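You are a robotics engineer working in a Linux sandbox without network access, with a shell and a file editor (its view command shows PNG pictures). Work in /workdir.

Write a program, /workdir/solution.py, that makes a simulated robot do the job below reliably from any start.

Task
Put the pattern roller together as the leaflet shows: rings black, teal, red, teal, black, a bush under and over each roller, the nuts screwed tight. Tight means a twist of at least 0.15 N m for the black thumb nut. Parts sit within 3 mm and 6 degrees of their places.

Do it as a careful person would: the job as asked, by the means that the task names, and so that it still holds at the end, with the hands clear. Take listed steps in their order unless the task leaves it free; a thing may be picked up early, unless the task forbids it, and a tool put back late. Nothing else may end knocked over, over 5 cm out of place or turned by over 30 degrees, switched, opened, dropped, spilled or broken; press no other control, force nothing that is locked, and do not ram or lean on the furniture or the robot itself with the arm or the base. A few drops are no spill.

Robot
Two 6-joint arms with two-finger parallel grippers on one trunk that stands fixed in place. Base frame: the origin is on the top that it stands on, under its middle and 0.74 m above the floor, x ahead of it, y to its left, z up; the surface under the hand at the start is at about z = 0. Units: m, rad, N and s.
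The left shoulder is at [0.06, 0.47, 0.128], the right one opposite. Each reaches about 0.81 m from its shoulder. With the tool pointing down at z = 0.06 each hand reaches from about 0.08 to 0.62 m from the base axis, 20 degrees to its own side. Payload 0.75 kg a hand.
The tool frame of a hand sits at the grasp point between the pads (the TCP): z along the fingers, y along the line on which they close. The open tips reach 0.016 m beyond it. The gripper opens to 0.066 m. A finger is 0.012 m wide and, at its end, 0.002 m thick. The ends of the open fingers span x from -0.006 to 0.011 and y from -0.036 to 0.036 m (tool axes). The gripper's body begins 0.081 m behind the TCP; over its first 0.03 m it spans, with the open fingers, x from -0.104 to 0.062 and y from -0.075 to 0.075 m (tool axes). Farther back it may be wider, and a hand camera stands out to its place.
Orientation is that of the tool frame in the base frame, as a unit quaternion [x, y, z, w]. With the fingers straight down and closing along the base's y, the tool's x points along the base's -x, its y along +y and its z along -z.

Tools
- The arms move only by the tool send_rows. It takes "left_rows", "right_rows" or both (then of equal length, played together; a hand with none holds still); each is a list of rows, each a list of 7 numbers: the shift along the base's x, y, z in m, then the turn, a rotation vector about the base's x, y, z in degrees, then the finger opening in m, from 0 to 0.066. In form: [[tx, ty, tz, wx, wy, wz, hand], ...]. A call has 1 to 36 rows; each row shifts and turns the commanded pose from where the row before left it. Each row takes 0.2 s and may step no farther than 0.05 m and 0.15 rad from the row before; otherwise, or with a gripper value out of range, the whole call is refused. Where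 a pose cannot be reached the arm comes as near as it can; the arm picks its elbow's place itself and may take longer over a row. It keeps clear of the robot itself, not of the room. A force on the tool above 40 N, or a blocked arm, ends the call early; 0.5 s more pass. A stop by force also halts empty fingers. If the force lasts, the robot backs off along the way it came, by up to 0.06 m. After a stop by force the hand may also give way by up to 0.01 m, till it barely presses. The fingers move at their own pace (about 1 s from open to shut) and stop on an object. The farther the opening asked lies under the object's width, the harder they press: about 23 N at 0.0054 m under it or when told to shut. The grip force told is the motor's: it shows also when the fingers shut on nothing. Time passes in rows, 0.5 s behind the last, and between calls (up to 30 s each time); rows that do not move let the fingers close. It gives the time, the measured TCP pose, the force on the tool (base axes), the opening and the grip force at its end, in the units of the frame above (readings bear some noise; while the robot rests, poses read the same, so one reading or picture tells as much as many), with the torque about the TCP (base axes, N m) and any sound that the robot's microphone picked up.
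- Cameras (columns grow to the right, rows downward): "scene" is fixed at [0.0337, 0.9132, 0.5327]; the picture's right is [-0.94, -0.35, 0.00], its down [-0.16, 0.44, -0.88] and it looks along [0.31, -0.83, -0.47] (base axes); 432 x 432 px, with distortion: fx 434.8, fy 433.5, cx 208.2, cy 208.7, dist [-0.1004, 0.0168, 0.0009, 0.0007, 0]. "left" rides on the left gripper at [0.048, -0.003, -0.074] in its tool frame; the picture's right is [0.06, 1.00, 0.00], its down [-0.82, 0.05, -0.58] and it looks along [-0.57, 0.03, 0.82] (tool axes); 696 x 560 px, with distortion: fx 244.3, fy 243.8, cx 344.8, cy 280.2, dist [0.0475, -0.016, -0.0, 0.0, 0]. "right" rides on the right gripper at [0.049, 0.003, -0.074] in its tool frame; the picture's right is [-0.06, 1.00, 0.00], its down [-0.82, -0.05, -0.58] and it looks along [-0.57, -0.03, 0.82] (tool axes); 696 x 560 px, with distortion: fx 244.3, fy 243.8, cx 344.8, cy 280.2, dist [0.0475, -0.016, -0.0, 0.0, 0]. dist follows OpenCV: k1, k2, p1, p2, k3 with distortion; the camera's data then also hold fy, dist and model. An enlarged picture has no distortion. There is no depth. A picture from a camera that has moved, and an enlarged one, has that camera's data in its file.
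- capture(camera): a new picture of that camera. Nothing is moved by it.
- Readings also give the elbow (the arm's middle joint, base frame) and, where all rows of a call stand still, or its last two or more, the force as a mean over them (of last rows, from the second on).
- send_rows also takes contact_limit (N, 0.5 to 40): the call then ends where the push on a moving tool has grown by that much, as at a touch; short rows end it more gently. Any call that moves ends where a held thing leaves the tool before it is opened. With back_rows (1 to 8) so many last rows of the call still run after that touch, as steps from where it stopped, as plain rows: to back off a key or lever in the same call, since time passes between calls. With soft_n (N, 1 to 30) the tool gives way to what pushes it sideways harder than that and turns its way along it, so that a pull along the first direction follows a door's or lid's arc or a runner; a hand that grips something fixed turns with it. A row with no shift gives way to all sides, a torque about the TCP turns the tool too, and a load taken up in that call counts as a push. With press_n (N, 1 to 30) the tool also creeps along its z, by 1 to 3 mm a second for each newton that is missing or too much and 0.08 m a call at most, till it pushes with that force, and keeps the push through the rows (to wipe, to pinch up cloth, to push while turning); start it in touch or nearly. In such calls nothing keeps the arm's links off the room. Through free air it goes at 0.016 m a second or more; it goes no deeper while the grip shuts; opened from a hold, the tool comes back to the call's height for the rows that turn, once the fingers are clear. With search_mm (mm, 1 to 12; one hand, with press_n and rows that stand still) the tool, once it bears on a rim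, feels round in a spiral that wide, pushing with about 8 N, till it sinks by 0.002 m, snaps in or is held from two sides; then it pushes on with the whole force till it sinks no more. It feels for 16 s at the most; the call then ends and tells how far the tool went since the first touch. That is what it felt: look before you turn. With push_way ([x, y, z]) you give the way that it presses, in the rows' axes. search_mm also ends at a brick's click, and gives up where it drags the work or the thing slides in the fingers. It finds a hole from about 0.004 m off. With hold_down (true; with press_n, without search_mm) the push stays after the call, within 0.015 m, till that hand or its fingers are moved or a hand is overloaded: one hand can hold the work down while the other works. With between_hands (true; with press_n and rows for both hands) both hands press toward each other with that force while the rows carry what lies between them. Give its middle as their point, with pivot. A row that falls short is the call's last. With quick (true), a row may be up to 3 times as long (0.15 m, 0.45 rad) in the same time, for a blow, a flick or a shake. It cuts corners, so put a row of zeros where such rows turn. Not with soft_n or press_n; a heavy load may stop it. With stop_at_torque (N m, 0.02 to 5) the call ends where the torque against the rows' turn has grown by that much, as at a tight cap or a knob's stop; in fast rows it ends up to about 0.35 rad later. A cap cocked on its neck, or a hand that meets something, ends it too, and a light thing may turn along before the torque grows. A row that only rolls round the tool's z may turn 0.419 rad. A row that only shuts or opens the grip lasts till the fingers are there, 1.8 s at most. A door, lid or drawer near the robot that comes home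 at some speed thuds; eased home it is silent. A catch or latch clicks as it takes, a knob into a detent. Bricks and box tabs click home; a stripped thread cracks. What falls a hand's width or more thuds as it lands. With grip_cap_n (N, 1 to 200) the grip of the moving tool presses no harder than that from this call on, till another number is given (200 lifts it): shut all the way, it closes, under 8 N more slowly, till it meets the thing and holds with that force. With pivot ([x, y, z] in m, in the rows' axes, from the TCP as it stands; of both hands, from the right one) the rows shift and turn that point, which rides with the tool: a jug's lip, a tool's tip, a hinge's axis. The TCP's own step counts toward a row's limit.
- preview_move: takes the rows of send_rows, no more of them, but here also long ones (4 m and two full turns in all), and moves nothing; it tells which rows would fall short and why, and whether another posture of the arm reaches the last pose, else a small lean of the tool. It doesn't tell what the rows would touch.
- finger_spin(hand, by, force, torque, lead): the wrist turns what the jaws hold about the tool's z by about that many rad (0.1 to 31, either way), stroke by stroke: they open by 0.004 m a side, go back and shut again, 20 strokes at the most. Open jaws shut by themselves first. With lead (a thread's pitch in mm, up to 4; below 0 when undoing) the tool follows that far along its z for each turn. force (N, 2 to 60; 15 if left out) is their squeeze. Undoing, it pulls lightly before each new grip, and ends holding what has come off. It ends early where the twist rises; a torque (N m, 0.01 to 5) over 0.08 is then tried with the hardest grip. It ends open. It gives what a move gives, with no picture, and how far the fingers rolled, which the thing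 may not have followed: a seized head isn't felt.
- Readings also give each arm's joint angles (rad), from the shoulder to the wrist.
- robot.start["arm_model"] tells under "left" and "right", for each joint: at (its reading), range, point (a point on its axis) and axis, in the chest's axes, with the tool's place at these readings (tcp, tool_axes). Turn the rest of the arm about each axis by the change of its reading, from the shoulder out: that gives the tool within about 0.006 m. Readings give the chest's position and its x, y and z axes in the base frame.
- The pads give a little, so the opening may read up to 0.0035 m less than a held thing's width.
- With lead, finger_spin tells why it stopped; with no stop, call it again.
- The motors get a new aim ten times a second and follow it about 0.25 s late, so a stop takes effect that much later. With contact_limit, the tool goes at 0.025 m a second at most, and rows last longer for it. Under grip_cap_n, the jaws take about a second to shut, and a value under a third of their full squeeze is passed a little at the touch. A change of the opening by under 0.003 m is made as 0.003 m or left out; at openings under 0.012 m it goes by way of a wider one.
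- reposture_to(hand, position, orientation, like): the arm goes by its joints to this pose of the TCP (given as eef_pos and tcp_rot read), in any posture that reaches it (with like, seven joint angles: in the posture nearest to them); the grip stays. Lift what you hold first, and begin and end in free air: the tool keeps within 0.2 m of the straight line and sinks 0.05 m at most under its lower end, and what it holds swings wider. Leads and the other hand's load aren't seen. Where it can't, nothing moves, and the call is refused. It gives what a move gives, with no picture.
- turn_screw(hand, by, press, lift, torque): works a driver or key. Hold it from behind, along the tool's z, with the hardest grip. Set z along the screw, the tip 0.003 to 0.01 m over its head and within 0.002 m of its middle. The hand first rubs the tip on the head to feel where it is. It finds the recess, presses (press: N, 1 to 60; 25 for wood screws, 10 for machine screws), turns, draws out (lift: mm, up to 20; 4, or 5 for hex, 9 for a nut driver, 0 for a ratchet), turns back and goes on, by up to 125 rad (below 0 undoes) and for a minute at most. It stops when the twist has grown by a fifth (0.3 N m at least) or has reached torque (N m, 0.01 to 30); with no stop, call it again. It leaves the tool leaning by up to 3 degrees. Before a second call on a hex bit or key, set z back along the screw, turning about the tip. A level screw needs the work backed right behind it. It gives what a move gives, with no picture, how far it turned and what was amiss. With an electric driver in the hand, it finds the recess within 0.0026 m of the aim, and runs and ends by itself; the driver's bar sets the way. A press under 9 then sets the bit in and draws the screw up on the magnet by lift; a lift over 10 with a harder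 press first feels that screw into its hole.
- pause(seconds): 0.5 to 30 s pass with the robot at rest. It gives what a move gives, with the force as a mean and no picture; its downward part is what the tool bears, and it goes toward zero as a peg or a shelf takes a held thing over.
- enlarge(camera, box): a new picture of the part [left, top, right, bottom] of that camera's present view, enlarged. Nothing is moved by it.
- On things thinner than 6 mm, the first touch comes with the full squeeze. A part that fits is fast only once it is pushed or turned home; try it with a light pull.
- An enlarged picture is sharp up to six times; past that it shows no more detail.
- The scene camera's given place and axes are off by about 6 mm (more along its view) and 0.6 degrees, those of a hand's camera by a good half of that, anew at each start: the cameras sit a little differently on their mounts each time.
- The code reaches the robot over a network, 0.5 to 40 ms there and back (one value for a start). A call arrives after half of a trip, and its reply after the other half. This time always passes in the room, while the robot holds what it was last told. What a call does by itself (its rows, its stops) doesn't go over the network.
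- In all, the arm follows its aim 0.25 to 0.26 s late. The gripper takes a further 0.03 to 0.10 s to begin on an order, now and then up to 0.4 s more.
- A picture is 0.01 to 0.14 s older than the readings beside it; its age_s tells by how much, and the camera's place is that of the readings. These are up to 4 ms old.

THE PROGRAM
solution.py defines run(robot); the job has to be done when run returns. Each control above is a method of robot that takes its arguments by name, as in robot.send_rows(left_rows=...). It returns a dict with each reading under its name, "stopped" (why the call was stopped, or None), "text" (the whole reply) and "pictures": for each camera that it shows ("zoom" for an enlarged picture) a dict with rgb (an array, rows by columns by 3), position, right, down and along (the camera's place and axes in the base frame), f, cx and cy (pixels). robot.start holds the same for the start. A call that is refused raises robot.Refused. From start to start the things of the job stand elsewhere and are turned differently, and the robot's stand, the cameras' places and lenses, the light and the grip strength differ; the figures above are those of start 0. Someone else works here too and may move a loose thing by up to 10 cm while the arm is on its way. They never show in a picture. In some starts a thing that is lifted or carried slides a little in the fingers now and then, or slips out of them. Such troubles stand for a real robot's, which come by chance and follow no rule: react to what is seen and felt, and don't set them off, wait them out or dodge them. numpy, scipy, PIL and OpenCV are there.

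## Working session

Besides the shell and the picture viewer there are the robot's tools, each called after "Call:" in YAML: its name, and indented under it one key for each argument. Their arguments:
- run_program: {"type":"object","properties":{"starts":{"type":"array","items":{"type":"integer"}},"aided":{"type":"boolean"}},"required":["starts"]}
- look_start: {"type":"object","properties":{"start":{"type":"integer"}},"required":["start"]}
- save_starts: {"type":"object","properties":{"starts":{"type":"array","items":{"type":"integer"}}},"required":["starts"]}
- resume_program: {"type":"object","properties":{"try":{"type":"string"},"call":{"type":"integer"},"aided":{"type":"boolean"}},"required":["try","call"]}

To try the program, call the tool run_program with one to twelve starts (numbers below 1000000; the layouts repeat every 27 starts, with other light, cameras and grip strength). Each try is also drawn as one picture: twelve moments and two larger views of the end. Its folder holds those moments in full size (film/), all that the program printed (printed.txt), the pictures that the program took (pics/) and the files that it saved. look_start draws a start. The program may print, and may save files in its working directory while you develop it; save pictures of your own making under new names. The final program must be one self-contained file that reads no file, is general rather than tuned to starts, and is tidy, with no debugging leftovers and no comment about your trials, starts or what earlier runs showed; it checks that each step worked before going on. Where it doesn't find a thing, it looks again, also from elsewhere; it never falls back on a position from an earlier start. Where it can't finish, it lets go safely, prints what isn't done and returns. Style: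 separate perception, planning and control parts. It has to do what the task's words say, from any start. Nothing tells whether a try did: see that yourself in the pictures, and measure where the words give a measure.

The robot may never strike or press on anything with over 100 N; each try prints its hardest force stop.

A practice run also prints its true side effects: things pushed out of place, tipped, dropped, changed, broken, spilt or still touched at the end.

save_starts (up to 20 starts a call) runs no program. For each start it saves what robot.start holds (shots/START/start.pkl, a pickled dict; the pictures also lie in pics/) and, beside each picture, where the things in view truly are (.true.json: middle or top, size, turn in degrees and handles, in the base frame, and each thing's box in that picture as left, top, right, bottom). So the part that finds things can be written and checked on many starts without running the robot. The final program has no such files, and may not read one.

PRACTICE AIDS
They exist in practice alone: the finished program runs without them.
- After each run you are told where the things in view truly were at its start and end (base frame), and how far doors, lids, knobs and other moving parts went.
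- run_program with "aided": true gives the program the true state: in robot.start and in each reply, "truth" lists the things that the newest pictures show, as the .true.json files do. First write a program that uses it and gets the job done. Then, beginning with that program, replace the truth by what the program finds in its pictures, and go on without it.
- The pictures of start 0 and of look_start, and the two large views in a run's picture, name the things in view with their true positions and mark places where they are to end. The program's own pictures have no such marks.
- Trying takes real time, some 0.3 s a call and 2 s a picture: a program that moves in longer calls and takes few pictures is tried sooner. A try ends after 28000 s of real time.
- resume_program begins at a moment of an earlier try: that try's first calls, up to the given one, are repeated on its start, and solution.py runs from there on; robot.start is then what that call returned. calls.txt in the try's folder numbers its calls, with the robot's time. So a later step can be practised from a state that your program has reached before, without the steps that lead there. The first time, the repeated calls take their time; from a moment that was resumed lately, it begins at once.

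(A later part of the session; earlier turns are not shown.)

```bash
cd /workdir; grep -v "^rnd\|^left\|^right" $(ls -d runs/* | tail -1)/out.txt | sed 's/  */ /g; s/ t [0-9.]*$//'
```

```text
[-949.3 374.6 1098.4 0. 1668.5 -949.3] [-953.8 399.8 1079.4 -0.5 1682.4 -951.9] [-955. 400. 1079. -2. 1682. -951.]
[ 0. -1. 1. 0. -1. 0.]
back dq [ -3.8 -16.9 14.8 -6.5 -10.5 -6.4] dp [-3.6 -0.2 3.4] F [0.9, -3.8, 3.5]
hold dq [ -3.4 -16.8 18. -5.8 -9.3 -4. ] dp [-3.8 0.6 2.4] F [1.6, -3.0, 3.3]
back dq [ 5.5 7. 18.8 -1.2 -0.2 5.4] dp [ 0.3 3.5 -8.8] F [2.2, -2.6, -2.2]
hold dq [ 5.6 6.2 18.3 -2.4 -0.6 3.4] dp [ 0.2 3.3 -8.3] F [3.7, -4.3, -2.2]
back dq [ 1. 14.2 -0.6 -1.2 2. -3.1] dp [ 0.7 -0.6 -6.4] F [9.3, -13.3, 4.6]
hold dq [ 0.4 12.9 1.4 0.5 0.1 -3.6] dp [ 0.7 -0.5 -6.4] F [9.9, -12.9, 4.2]
back dq [ 5.6 12.9 3.1 -1.1 -0.4 1.5] dp [ 2.3 0.9 -6.9] F [9.8, -12.6, 4.3]
hold dq [ 4.8 11.6 5.4 0.5 -2.6 2.8] dp [ 2.2 0.9 -7. ] F [9.9, -12.2, 4.2]
back dq [ 5.5 11.5 6.9 -3.9 -3.3 1.2] dp [ 1.7 0.7 -7.4] F [9.7, -12.0, 3.7]
hold dq [ 4.8 10.5 8.8 -2.3 -5.3 0.6] dp [ 1.7 0.7 -7.5] F [9.2, -11.7, 4.5]
back dq [ -2.2 -10. 24.6 0.7 -10.1 1.9] dp [-2.5 2. -2.7] F [-6.0, 8.4, -4.6]
hold dq [ -2.2 -10. 24.6 0.7 -10.1 1.9] dp [-2.5 2. -2.7] F [-4.0, 5.6, -2.5]
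osc6 dq [ 6. -0. 9.8 -0.2 0.2 2. ] dp [ 1.2 3. -2.9] F [-4.1, 6.0, -4.3]
osc12 dq [ -0.9 0.1 6.6 -5.1 -10.4 0.7] dp [-0.6 -1.6 -2. ] F [5.0, -5.9, 3.5]
osc12 dq [ 1.9 3. 19.4 0.9 -10.8 -2. ] dp [ 0.3 1.4 -7.2] F [1.1, -3.0, -1.6]
osc12 dq [ 4.1 -3.3 6.8 -2.5 3.3 -0.2] dp [-0.1 2.5 -0.5] F [-3.9, 6.5, -3.2]
slow8 dq [ 3.7 5.1 10.1 -0.9 -9.7 -0.4] dp [ 1.6 0.4 -5.4] F [9.1, -11.9, 4.9]
slow8 dq [ 2.2 0.7 10. 0.2 -3.5 -1.8] dp [ 0.3 1.4 -3.3] F [-1.0, 2.3, -2.4]
slow8 dq [ 1.4 12.3 1.5 -1.4 -5.5 -2.7] dp [ 1.4 -1.3 -6.2] F [9.9, -11.9, 4.3]
back dq [ 0.7 12.7 2.3 0.9 -3.4 -3.2] dp [ 1.2 -0.8 -6.6] F [8.7, -12.8, 3.9]
down1 dq [ 1.2 9.1 6.7 -0.7 -3. -2.8] dp [ 0.4 0.2 -6.2] F [9.5, -12.3, 3.3]
down1 dq [ 1.2 10.4 4.9 -0.7 -2.5 -2.8] dp [ 0.5 0. -6.3] F [8.7, -12.3, 3.4]
back dq [ 0.7 14.4 3.7 0.9 -6.5 -3.2] dp [ 1.5 -1.2 -7.8] F [8.5, -12.8, 4.5]
down3 dq [ 0.6 10.6 7. 0.9 -6. -3.3] dp [ 0.8 -0.3 -7. ] F [9.6, -12.8, 3.8]
down3 dq [ 1.3 10.5 9.7 -0.2 -10.2 -2.7] dp [ 1. -0.4 -7.8] F [10.0, -12.7, 3.1]
back dq [ 0.4 9.1 9.6 1.4 -9.9 -3.5] dp [ 1. -0.6 -7.1] F [7.1, -10.4, 3.4]
down8 dq [ 1.7 8.3 13.9 -0.2 -12.2 -2.3] dp [ 0.9 -0. -8. ] F [9.2, -13.8, 3.7]
down8 dq [ 1.2 10.5 4.5 0.2 -7.7 -2.8] dp [ 1.3 -0.8 -6.2] F [7.2, -10.8, 4.0]
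back dq [ 0.8 16.1 -4.7 0.5 3. -3.1] dp [ 1.3 -1. -6.1] F [8.1, -9.7, 3.5]
down1mm dq [ 1. 16.2 -2.4 0.5 0.6 -3. ] dp [ 1.4 -1. -6.8] F [9.3, -12.8, 4.0]
down1mm dq [ 1. 16.4 -4.4 0.5 2.4 -3. ] dp [ 1.4 -1. -6.3] F [9.0, -12.3, 4.3]
down1mm dq [ 1.6 17.2 -9. -0.7 4.6 -2.4] dp [ 1.7 -1.3 -5.3] F [5.1, -8.2, 3.3]
down1mm dq [ 1.1 17.9 -2.7 0.5 -0.7 -2.8] dp [ 1.7 -1.3 -7.5] F [7.7, -11.6, 3.6]
down1mm dq [ 1.1 17.6 -5.3 0.5 2.1 -2.9] dp [ 1.6 -1.2 -6.6] F [8.1, -12.0, 3.2]
down1mm dq [ 0.8 17.6 -3.3 0.5 0.1 -3.2] dp [ 1.5 -1.3 -7.2] F [9.4, -12.6, 3.6]
down1mm dq [ 1.5 15.5 2.7 0.5 -3.8 -4.4] dp [ 1.5 -0.7 -8. ] F [8.7, -13.3, 4.0]
down1mm dq [ 1.4 17.9 -1.1 -0. 0.4 -4.6] dp [ 1.4 -0.8 -8. ] F [8.9, -13.7, 3.5]
```

```bash
cd /workdir; ls; wc -l src/* dev/*.py solution.py; ls runs
```

```text
dev
pics
runs
shots
solution.py
src
start0
  173 src/00_head.py
   67 src/10_arm.py
  198 src/20_fit.py
   29 dev/geo1.py
   51 dev/geo2.py
   40 dev/geo3.py
   40 dev/geo4.py
   55 dev/geo5.py
   20 dev/kin.py
   15 dev/mont.py
   60 dev/probe.py
   30 dev/quick.py
   41 solution.py
  819 total
003_start1
004_start8
005_start0
006_start22
007_start2
007_start20
007_start23
008_start25
011_start2
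012_start2
```

```bash
cd /workdir; cat src/00_head.py src/10_arm.py
```

```text
"""Assembles the pattern roller: bushes, rings, foam roller, handle, side plate and thumb nuts."""
import os

os.environ.setdefault("OPENBLAS_NUM_THREADS", "1")

import itertools
import math
from collections import namedtuple

import cv2
import numpy as np
from scipy.spatial.transform import Rotation

cv2.setNumThreads(1)

MM = 0.001
DEG = math.pi / 180
EX, EY, EZ = np.eye(3)


class Trouble(Exception):
    """A step did not work out."""


# ======================================================================================
# Geometry
# ======================================================================================

def unit(v):
    v = np.asarray(v, float)
    return v / np.maximum(np.linalg.norm(v, axis=-1, keepdims=True), 1e-12)


def norm(v):
    return float(np.linalg.norm(v))


def cross(a, b):
    return np.array([a[1] * b[2] - a[2] * b[1], a[2] * b[0] - a[0] * b[2], a[0] * b[1] - a[1] * b[0]])


def skew(v):
    return np.array([[0, -v[2], v[1]], [v[2], 0, -v[0]], [-v[1], v[0], 0]])


def turn(v):
    """Rotation matrix of a rotation vector."""
    return cv2.Rodrigues(np.asarray(v, float))[0]


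def turn_vector(R):
    """Rotation vector of a rotation matrix."""
    v = np.array([R[2, 1] - R[1, 2], R[0, 2] - R[2, 0], R[1, 0] - R[0, 1]]) / 2
    sine, cosine = norm(v), (np.trace(R) - 1) / 2
    if cosine < -0.99:
        return Rotation.from_matrix(R).as_rotvec()
    return v if sine < 1e-9 else v * math.atan2(sine, cosine) / sine


def angle(a, b):
    return math.atan2(norm(cross(a, b)), float(np.dot(a, b)))


def swing(a, b):
    """Shortest rotation that takes direction a to direction b."""
    axis = cross(a, b)
    if norm(axis) < 1e-9:
        axis = cross(a, EX if abs(unit(a)[0]) < 0.9 else EY)
    return turn(unit(axis) * angle(a, b))


def pose(p=(0, 0, 0), R=None):
    T = np.eye(4)
    T[:3, 3] = p
    if R is not None:
        T[:3, :3] = R
    return T


def inverse(T):
    return pose(-T[:3, :3].T @ T[:3, 3], T[:3, :3].T)


def apply(T, X):
    return np.asarray(X, float) @ T[:3, :3].T + T[:3, 3]


def shifted(T, d):
    return pose(T[:3, 3] + d, T[:3, :3])


def nudged(T, x, pivot=None):
    """T shifted by x[:3] and turned by x[3:] about the pivot, both in the outer frame's axes."""
    pivot = T[:3, 3] if pivot is None else pivot
    R = turn(x[3:])
    return pose(R @ (T[:3, 3] - pivot) + pivot + x[:3], R @ T[:3, :3])


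def gap(A, B):
    """Shift and turn that take pose A to pose B."""
    return np.r_[B[:3, 3] - A[:3, 3], turn_vector(B[:3, :3] @ A[:3, :3].T)]


def spread(shift, rotation):
    """Information matrix of a pose known to within these deviations."""
    return np.diag(1 / np.r_[np.broadcast_to(shift, 3), np.broadcast_to(rotation, 3)] ** 2)


class Cylinder:
    """Solid cylinder along z."""

    def __init__(self, radius, z0, z1, x=0.0, y=0.0):
        self.radius, self.half = radius, (z1 - z0) / 2
        self.centre = np.array([x, y, (z0 + z1) / 2])

    def distance(self, X):
        d = X - self.centre
        a, b = np.hypot(d[..., 0], d[..., 1]) - self.radius, np.abs(d[..., 2]) - self.half
        return np.hypot(np.maximum(a, 0), np.maximum(b, 0)) + np.minimum(np.maximum(a, b), 0)

    def blocks(self, eye, X, grow):
        """Which of the sight lines from the eye to the points X pass through it."""
        o, d = eye - self.centre, X - eye
        a = d[:, 0] ** 2 + d[:, 1] ** 2 + 1e-15
        b = (d[:, 0] * o[0] + d[:, 1] * o[1]) / a
        disc = b * b - (o[0] ** 2 + o[1] ** 2 - (self.radius + grow) ** 2) / a
        root = np.sqrt(np.maximum(disc, 0))
        dz = np.where(np.abs(d[:, 2]) < 1e-12, 1e-12, d[:, 2])
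        t0, t1 = (-self.half - grow - o[2]) / dz, (self.half + grow - o[2]) / dz
        enter, leave = np.maximum(-b - root, np.minimum(t0, t1)), np.minimum(-b + root, np.maximum(t0, t1))
        return (disc > 0) & (np.maximum(enter, 0) < np.minimum(leave, 1))

    def surface(self, step):
        a = np.linspace(0, 2 * math.pi, max(6, int(2 * math.pi * self.radius / step)), endpoint=False)
        rim = np.c_[np.cos(a), np.sin(a), 0 * a] * self.radius
        levels = np.linspace(-self.half, self.half, 2 + int(2 * self.half / step))
        return np.vstack([rim + z * EZ for z in levels] + [EZ * self.half, -EZ * self.half]) + self.centre


class Box:
    def __init__(self, low, high):
        self.centre, self.half = np.add(high, low) / 2, np.subtract(high, low) / 2

    def distance(self, X):
        d = np.abs(X - self.centre) - self.half
        return np.linalg.norm(np.maximum(d, 0), axis=-1) + np.minimum(d.max(-1), 0)

    def blocks(self, eye, X, grow):
        o, d = eye - self.centre, X - eye
        d = np.where(np.abs(d) < 1e-12, 1e-12, d)
        t0, t1 = (-self.half - grow - o) / d, (self.half + grow - o) / d
        return np.maximum(np.minimum(t0, t1).max(1), 0) < np.minimum(np.maximum(t0, t1).min(1), 1)

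    def surface(self, step):
        axes = [np.linspace(-h, h, 2 + int(2 * h / step)) for h in self.half]
        X = np.stack(np.meshgrid(*axes), -1).reshape(-1, 3)
        return X[(np.abs(X) > self.half - 1e-9).any(1)] + self.centre


class Placed:
    """A solid with a pose of its own."""

    def __init__(self, solid, T):
        self.solid, self.T, self.back = solid, T, inverse(T)

    def distance(self, X):
        return self.solid.distance(apply(self.back, X))

    def blocks(self, eye, X, grow):
        return self.solid.blocks(apply(self.back, eye), apply(self.back, X), grow)

    def surface(self, step):
        return apply(self.T, self.solid.surface(step))


# ======================================================================================
# Arm model
# ======================================================================================

MOVING_JOINTS = [0, 1, 3, 4, 5, 6]


def about_z(a):
    c, s = math.cos(a), math.sin(a)
    return np.array([[c, -s, 0], [s, c, 0], [0, 0, 1]])


def about_y(a):
    c, s = math.cos(a), math.sin(a)
    return np.array([[c, 0, s], [0, 1, 0], [-s, 0, c]])


def wrap(a):
    return (a + math.pi) % (2 * math.pi) - math.pi


class Chain:
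    """Ideal kinematics of one arm. Joint angles count right-handed about z, y, y, z, y, z."""

    def __init__(self, model, chest):
        points = np.array(model["point"])[MOVING_JOINTS] + chest
        hand = math.copysign(1, model["axis"][0][2])
        self.signs = np.array([hand, 1, 1, hand, 1, hand])
        self.limits = np.sort(np.array(model["range"])[MOVING_JOINTS] * self.signs[:, None], axis=1)
        at = np.array(model["at"])[MOVING_JOINTS] * self.signs
        self.shoulder = points[1]
        upper = about_z(at[0]).T @ (points[2] - points[1])
        self.upper, self.lean = norm(upper), math.atan2(upper[0], upper[2]) - at[1]
        self.fore = norm(points[4] - points[2])
        self.tool = norm(np.array(model["tcp"]) + chest - points[4])

    def links(self, q):
        """The elbow, the wrist and the tool's pose."""
        base = about_z(q[0])
        elbow = self.shoulder + base @ about_y(q[1] + self.lean)[:, 2] * self.upper
        fore = base @ about_y(q[1] + q[2])
        wrist = elbow + fore[:, 2] * self.fore
        R = fore @ about_z(q[3]) @ about_y(q[4]) @ about_z(q[5])
        return elbow, wrist, pose(wrist + R[:, 2] * self.tool, R)

    def forward(self, q):
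        return self.links(q)[2]

    def solve(self, T, near=None):
        """Joint angles for a tool pose, elbow up and wrist unflipped; None if it is out of reach."""
        w = T[:3, 3] - T[:3, 2] * self.tool - self.shoulder
        d = norm(w)
        if not abs(self.upper - self.fore) + 0.05 < d < self.upper + self.fore:
            return None
        waist, aim = math.atan2(w[1], w[0]), math.atan2(math.hypot(w[0], w[1]), w[2])
        upper = aim - math.acos((self.upper ** 2 + d * d - self.fore ** 2) / (2 * self.upper * d))
        fore = aim + math.acos((self.fore ** 2 + d * d - self.upper ** 2) / (2 * self.fore * d))
        W = (about_z(waist) @ about_y(fore)).T @ T[:3, :3]
        q = np.array([waist, upper - self.lean, fore - upper + self.lean, math.atan2(W[1, 2], W[0, 2]),
                      math.acos(max(-1.0, min(1.0, W[2, 2]))), math.atan2(W[2, 1], -W[2, 0])])
        return q if near is None else near + wrap(q - near)

    def margin(self, q):
        """How far the joints are from their nearest end."""
        return float(min((q - self.limits[:, 0]).min(), (self.limits[:, 1] - q).min()))
```

```bash
cd /workdir; cat src/20_fit.py; cat dev/probe.py; cat solution.py
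```

```text
# ======================================================================================
# Perception: fitting a shape's edges to a picture
# ======================================================================================

# A cue weighs the log colours so that the sum is higher inside an edge than outside it.
ANY = (0, 0, 0)
LIGHT, DARK = (0.3, 0.4, 0.3), (-0.3, -0.4, -0.3)
BLUE, TEAL, RED, YELLOW, WHITE = (-1, 0, 1), (-1, 1, 0), (1, -1, 0), (0.7, 0.7, -1.4), (-0.2, 0, 1.2)


def edge_rows(X, along, outward, cue):
    """Edge samples as rows of point, direction, way out of the shape, and cue."""
    n = len(X)
    return np.hstack([X] + [np.broadcast_to(np.asarray(v, float), (n, 3)) for v in (along, outward, cue)])


def line(a, b, outward, cue, step):
    a, b = np.asarray(a, float), np.asarray(b, float)
    n = max(2, int(norm(b - a) / step))
    return edge_rows(a + np.outer((np.arange(n) + 0.5) / n, b - a), unit(b - a), outward, cue)


def arc(centre, radius, cue, step, start=0.0, sweep=2 * math.pi):
    n = max(int(2.5 * sweep), int(radius * sweep / step), 1)
    a = start + (np.arange(n) + 0.5) / n * sweep
    out = np.c_[np.cos(a), np.sin(a), 0 * a]
    return edge_rows(centre + radius * out, np.c_[-out[:, 1], out[:, 0], 0 * a], out, cue)


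def facing(eye, x, y, radius):
    """Bearing of the eye from an upright cylinder, and half the angle of wall that it sees."""
    d = math.hypot(eye[0] - x, eye[1] - y)
    return math.atan2(eye[1] - y, eye[0] - x), math.acos(min(1.0, radius / max(d, 1e-9)))


def limbs(eye, radius, z0, z1, cue, step, x=0.0, y=0.0):
    """The two outlines of an upright cylinder's wall."""
    bearing, half = facing(eye, x, y, radius)
    rows = [np.zeros((0, 12))]
    for side in (-1, 1) if half > 0.05 else ():
        out = np.array([math.cos(bearing + side * half), math.sin(bearing + side * half), 0])
        foot = np.array([x, y, 0]) + radius * out
        rows.append(line(foot + z0 * EZ, foot + z1 * EZ, out, cue, step))
    return np.vstack(rows)


def box_edges(eye, box, cue, step, crease=ANY):
    """The outline of a box, and the creases between the faces that the eye sees."""
    rows = [np.zeros((0, 12))]
    for i in range(3):
        j, k = (i + 1) % 3, (i + 2) % 3
        for sj, sk in itertools.product((-1, 1), repeat=2):
            seen = [s * (eye[m] - box.centre[m]) > box.half[m] for m, s in ((j, sj), (k, sk))]
            if not any(seen) or (all(seen) and crease is None):
                continue
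            out = np.zeros(3)
            out[[j, k]] = sj, sk
            middle, reach = box.centre + out * box.half, np.eye(3)[i] * box.half
            rows.append(line(middle - reach, middle + reach, out, crease if all(seen) else cue, step))
    return np.vstack(rows)


def stadium(half_length, radius, z, cue, step):
    """Outline of a plate with round ends that lies along y."""
    rows = [line((s * radius, -half_length, z), (s * radius, half_length, z), s * EX, cue, step) for s in (-1, 1)]
    rows += [arc(np.array([0, s * half_length, z]), radius, cue, step, (1 - s) * math.pi / 2, math.pi) for s in (-1, 1)]
    return np.vstack(rows)


class View:
    """A picture with its lens and its camera's pose (x right, y down, z ahead)."""

    def __init__(self, picture, T=None):
        self.rgb = np.ascontiguousarray(picture["rgb"][..., :3])
        self.focal = np.array([picture["f"], picture.get("fy", picture["f"])], float)
        self.middle = np.array([picture["cx"], picture["cy"]], float)
        self.bend = np.array(picture.get("dist", (0, 0))[:2], float)
        self.size = np.array(self.rgb.shape[1::-1])
        axes = np.c_[picture["right"], picture["down"], picture["along"]]
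        self.told = pose(picture["position"], Rotation.from_matrix(axes).as_matrix())
        self.T = self.told if T is None else T
        self.log = np.log(cv2.GaussianBlur(self.rgb.astype(np.float32), (0, 0), 0.8) + 14)
        self.free = np.ones(self.rgb.shape[:2], np.uint8)

    @property
    def eye(self):
        return self.T[:3, 3]

    def project(self, X):
        v = (X - self.eye) @ self.T[:3, :3]
        x = v[..., :2] / np.maximum(v[..., 2:], 1e-4)
        r2 = np.minimum((x * x).sum(-1, keepdims=True), 4.0)
        return x * (1 + self.bend[0] * r2 + self.bend[1] * r2 * r2) * self.focal + self.middle

    def ray(self, uv):
        x = bent = (np.asarray(uv, float) - self.middle) / self.focal
        for _ in range(5):
            r2 = (x * x).sum(-1, keepdims=True)
            x = bent / (1 + self.bend[0] * r2 + self.bend[1] * r2 * r2)
        return unit(np.concatenate([x, np.ones_like(x[..., :1])], -1)) @ self.T[:3, :3].T

    def on_level(self, uv, z):
        d = self.ray(uv)
        return self.eye + d * (z - self.eye[2]) / np.minimum(d[..., 2:], -1e-3)

    def pixel_size(self, X):
        return max(float((X - self.eye) @ self.T[:3, 2]), 0.02) / self.focal[0]

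    def shows(self, uv, margin=3):
        """Which pixels lie in the picture and aren't covered by the hand."""
        inside = ((uv >= margin) & (uv < self.size - margin)).all(-1)
        at = np.clip(uv, 0, self.size - 1).astype(int)
        return inside & (self.free[at[..., 1], at[..., 0]] > 0)

    def sample(self, uv):
        uv = uv.astype(np.float32)
        return cv2.remap(self.log, uv[..., 0], uv[..., 1], cv2.INTER_LINEAR, borderMode=cv2.BORDER_REPLICATE)


class Sighting:
    """A shape's visible edge samples in one view, each with the likeliest picture edges near it."""

    def __init__(self, view, shape, T, reach, screens):
        eye = apply(inverse(T), view.eye)
        rows = shape.edges(eye, shape.spacing * view.pixel_size(T[:3, 3]))
        X = apply(T, rows[:, :3])
        uv = view.project(X)
        keep = view.shows(uv)
        rows, X, uv = rows[keep], X[keep], uv[keep]
        keep = np.ones(len(X), bool)
        for solid in shape.solids:
            keep &= ~solid.blocks(eye, rows[:, :3], -0.25 * MM)
        short = X + unit(view.eye - X) * 3 * MM
        for solid in screens:
            keep &= ~solid.blocks(view.eye, short, 0.7 * MM)
        rows, X, uv = rows[keep], X[keep], uv[keep]
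        along = unit(view.project(X + 1e-4 * rows[:, 3:6] @ T[:3, :3].T) - uv)
        normal = np.c_[along[:, 1], -along[:, 0]]
        outward = view.project(X + 1e-4 * rows[:, 6:9] @ T[:3, :3].T) - uv
        normal *= np.where((normal * outward).sum(1) < 0, -1, 1)[:, None]
        self.view, self.points, self.uv, self.normal = view, rows[:, :3], uv, normal
        self.offset, self.strength = np.zeros((2, 0, 3))
        if len(X):
            self.offset, self.strength = self.search(along, rows[:, 9:], reach, shape.contrast)

    def search(self, along, cue, reach, contrast):
        steps = np.arange(-reach - 2, reach + 3.0)
        track = self.uv[:, None] + steps[:, None] * self.normal[:, None]
        colour = sum(self.view.sample(track + t * along[:, None]) for t in (-1.5, 0, 1.5)) / 3
        drop = colour[:, :-2] - colour[:, 2:]
        slope = np.where(cue.any(1)[:, None], np.einsum("nmc,nc->nm", drop, cue), 0.6 * np.linalg.norm(drop, axis=2))
        before, at, after = slope[:, :-2], slope[:, 1:-1], slope[:, 2:]
        peak = (at >= before) & (at > after) & (at > 0.25 * contrast) & self.view.shows(track[:, 2:-2], 1)
        strength = np.where(peak, at * at / (at * at + contrast * contrast), 0)
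        strength *= np.sqrt(np.maximum(at, 0) / np.maximum(np.where(peak, at, 0).max(1, keepdims=True), 1e-6)).clip(0, 1)
        offset = steps[2:-2] + 0.5 * (before - after) / np.minimum(before - 2 * at + after, -1e-6)
        best = np.argsort(-strength * (1 - 0.3 * (steps[2:-2] / reach) ** 2), axis=1)[:, :3]
        return np.take_along_axis(np.where(peak, offset, 0), best, 1), np.take_along_axis(strength, best, 1)

    def match(self, T, tolerance):
        """How far each sample is from its picture edge with the shape at T, and the weight of that."""
        moved = ((self.view.project(apply(T, self.points)) - self.uv) * self.normal).sum(1)
        miss = self.offset - moved[:, None]
        weight = self.strength / (1 + (miss / tolerance) ** 2) ** 2
        best = weight.argmax(1)[:, None]
        return np.take_along_axis(miss, best, 1)[:, 0], np.take_along_axis(weight, best, 1)[:, 0]

    def slopes(self, T, pivot):
        X = apply(T, self.points)
        uv = self.view.project(X)
        by_shift = np.stack([((self.view.project(X + 1e-5 * e) - uv) * self.normal).sum(1) for e in np.eye(3)], 1) * 1e5
        return np.hstack([by_shift, np.cross(X - pivot, by_shift)])


# score: mean support of the visible edge samples; information: about the pivot, without the prior
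Fit = namedtuple("Fit", "T score count information")


def fit_shape(views, shape, T, prior, reaches, screens=(), expected=None, pivot=None):
    """Refines a shape's pose, searching for its edges ever closer (reaches, in pixels)."""
    expected = T if expected is None else expected
    anchor = np.zeros(3) if pivot is None else apply(inverse(expected), pivot)
    information, sightings = np.zeros((6, 6)), []
    for reach in reaches:
        sightings = [s for s in (Sighting(v, shape, T, int(reach), screens) for v in views) if len(s.points)]
        if sum(len(s.points) for s in sightings) < 8:
            return Fit(T, 0.0, 0, np.zeros((6, 6)))
        slopes = np.vstack([s.slopes(T, apply(T, anchor)) for s in sightings])
        for tolerance in np.maximum(reach * np.array([0.8, 0.55, 0.4, 0.3]), 1.0):
            miss, weight = np.hstack([s.match(T, tolerance) for s in sightings])
            weighted = slopes.T * weight / tolerance ** 2
            information = weighted @ slopes
            pull = np.r_[apply(expected, anchor) - apply(T, anchor), gap(T, expected)[3:]]
            T = nudged(T, np.linalg.solve(information + prior, weighted @ miss + prior @ pull), apply(T, anchor))
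    weight = np.hstack([s.match(T, 2.0)[1] for s in sightings])
    return Fit(T, float(weight.mean()), len(weight), information)
import time, pickle, numpy as np
from scipy.spatial.transform import Rotation as Rot
np.set_printoptions(precision=4, suppress=True, linewidth=170)
class Log:
    def __init__(s, robot):
        s.r=robot; s.log=[]; s.start=robot.start; s.last=robot.start; s.Refused=robot.Refused
        s.log.append(('start',{},{k:v for k,v in robot.start.items() if k!='pictures'},{c:{k:v for k,v in p.items() if k!='rgb'} for c,p in robot.start.get('pictures',{}).items()},0))
    def __getattr__(s,name):
        def f(**kw):
            t=time.time()
            r=getattr(s.r,name)(**kw)
            s.log.append((name,kw,{k:v for k,v in r.items() if k!='pictures'},{c:{k:v for k,v in p.items() if k!='rgb'} for c,p in r.get('pictures',{}).items()},time.time()-t))
            if 'left_eef_pos' in r or 'right_eef_pos' in r: s.last={**s.last,**r}
            return r
        return f
    def save(s):
        pickle.dump(s.log,open('log.pkl','wb'))

DOWN=np.array([[-1.,0,0],[0,1,0],[0,0,-1]])
def Rz(d): return Rot.from_euler('z',d,degrees=True).as_matrix()
def Ry(d): return Rot.from_euler('y',d,degrees=True).as_matrix()
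def Rx(d): return Rot.from_euler('x',d,degrees=True).as_matrix()
def tool(yaw=0,pitch=0,roll=0):
    "pitch>0: fingers point forward (away from camera side)"
    return Rz(yaw)@Ry(-pitch)@Rx(roll)@DOWN
class Arm:
    def __init__(s,L,side):
        s.L=L; s.side=side; s.p,s.R=s.read(); s.w=L.last[side+'_width']; s.w=min(s.w,0.066)
    def read(s):
        r=s.L.last
        return np.array(r[s.side+'_eef_pos']),Rot.from_quat(r[s.side+'_tcp_rot']).as_matrix()
    def rows(s,p,R,w=None,step=0.04,astep=0.14,n=None):
        p=np.array(p,float); w=s.w if w is None else w
        dv=Rot.from_matrix(R@s.R.T).as_rotvec(); dp=p-s.p
        n=n or int(max(1,np.ceil(np.linalg.norm(dp)/step),np.ceil(np.linalg.norm(dv)/astep)))
        s.p,s.R,s.w=p,R,w
        return [[*map(float,dp/n),*map(float,np.degrees(dv/n)),float(w)]]*n
    def send(s,rows,**kw):
        while rows:
            r=s.L.send_rows(**{s.side+'_rows':rows[:36]},**kw); rows=rows[36:]
            if r['stopped']: print('STOPPED',s.side,r['stopped']); break
        return r
    def go(s,p,R=None,w=None,step=0.04,n=None,**kw):
        r=s.send(s.rows(p,s.R if R is None else R,w,step,n=n),**kw)
        pp,RR=s.read()
        print(s.side,'t',r['time_s'],'cmd',s.p,'err mm',(pp-s.p)*1000,'deg',np.degrees(Rot.from_matrix(RR@s.R.T).as_rotvec()).round(2),'F',r[s.side+'_wrist_force'],'w',r[s.side+'_width'])
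        return r
    def cam(s):
        P=s.L.start['pictures'][s.side]; r=s.L.start
        p0=np.array(r[s.side+'_eef_pos']);R0=Rot.from_quat(r[s.side+'_tcp_rot']).as_matrix()
        p,R=s.read()
        C=np.c_[P['right'],P['down'],P['along']]
        return p+R@R0.T@(P['position']-p0),R@R0.T@C,P
    def zoom(s,X,z):
        c,C,P=s.cam(); v=C.T@(np.array(X)-c); x=v[:2]/v[2]; r2=x@x
        x=x*(1+P['dist'][0]*r2+P['dist'][1]*r2*r2); u=P['f']*x+[P['cx'],P['cy']]
        hw,hh=348/z,280/z
        u=np.clip(u,[hw,hh],[696-hw,560-hh])
        return s.L.enlarge(camera=s.side,box=[int(u[0]-hw),int(u[1]-hh),int(u[0]+hw),int(u[1]+hh)])
    def shot(s): return s.L.capture(camera=s.side)
import sys; sys.path.insert(0,'/workdir/dev')
from probe import *
for f in ('00_head','10_arm'): exec(open(f'/workdir/src/{f}.py').read())
def run(robot):
    L=Log(robot); sys.stdout=open('out.txt','w'); np.set_printoptions(precision=1)
    try:
        l=Arm(L,'left'); r=Arm(L,'right')
        r.go([0.25,-0.4,0.3],tool(0,0))
        for a,y in((l,0.093),(r,0.0)):
            C=Chain(robot.start['arm_model'][a.side],np.array([0,0,0.128]))
            a.go([0.33,y,0.26],tool(0,0)); a.go([0.33,y,0.215])
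            T0=pose(a.p,a.R); q0=C.solve(T0)
            print(q0*1e3,C.solve(pose(*a.read()))*1e3,np.array(L.last[a.side+'_joint angles'])[MOVING_JOINTS]*C.signs*1e3)
            def play(tag,qs,hold=0,**kw):
                rows=[]
                for q in qs:
                    T=C.forward(q); rows+=a.rows(T[:3,3],T[:3,:3])
                rows+=[[0]*6+[a.w]]*hold
                x=a.send(rows,**kw); T=pose(*a.read())
                print(tag,'dq',(C.solve(T)-qs[-1])*1e3,'dp',(T[:3,3]-a.p)*1e3,'F',x[a.side+'_wrist_force'],'t',x['time_s'])
            rng=np.random.default_rng(0)
            down=np.sign(C.solve(shifted(T0,[0,0,-.01]))-q0); print(down)
            amp=np.array([.02,.025,.025,.04,.04,.05])
            for s in(np.ones(6),-np.ones(6),down,down,down,-down):
                play('rnd',[q0+rng.normal(size=6)*.02])
                play('back',[q0-s*amp,q0-s*amp,q0-s*amp/2,q0]); play('hold',[q0])
            base=np.array([.012,.014,.014,.02,.02,.025])
            for n in(6,12,12,12):
                play('rnd',[q0+rng.normal(size=6)*.02])
                play('osc%d'%n,[q0+(-1)**i*base*2*(1-i/n) for i in range(n)]+[q0])
            for n in(8,8,8):
                play('rnd',[q0+rng.normal(size=6)*.02])
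                play('slow%d'%n,[q0+(-1)**i*base*1.3*(1-i/n) for i in range(n) for _ in(0,1)]+[q0])
            for n in(1,3,8):
                play('back',[q0-down*amp,q0-down*amp,q0-down*amp/2,q0])
                for k in range(2): play('down%d'%n,[C.solve(shifted(T0,[0,0,-.008*(k+(i+1)/n)])) for i in range(n)])
            play('back',[q0-down*amp,q0-down*amp,q0-down*amp/2,q0])
            for k in range(8): play('down1mm',[C.solve(shifted(T0,[0,0,-.001*(k+1)]))])
            a.go([0.3,y,0.28]); a.go([0.25,0.4*np.sign(y-0.01),0.3])
    finally:
        L.save(); sys.stdout.close(); sys.stdout=sys.__stdout__
```

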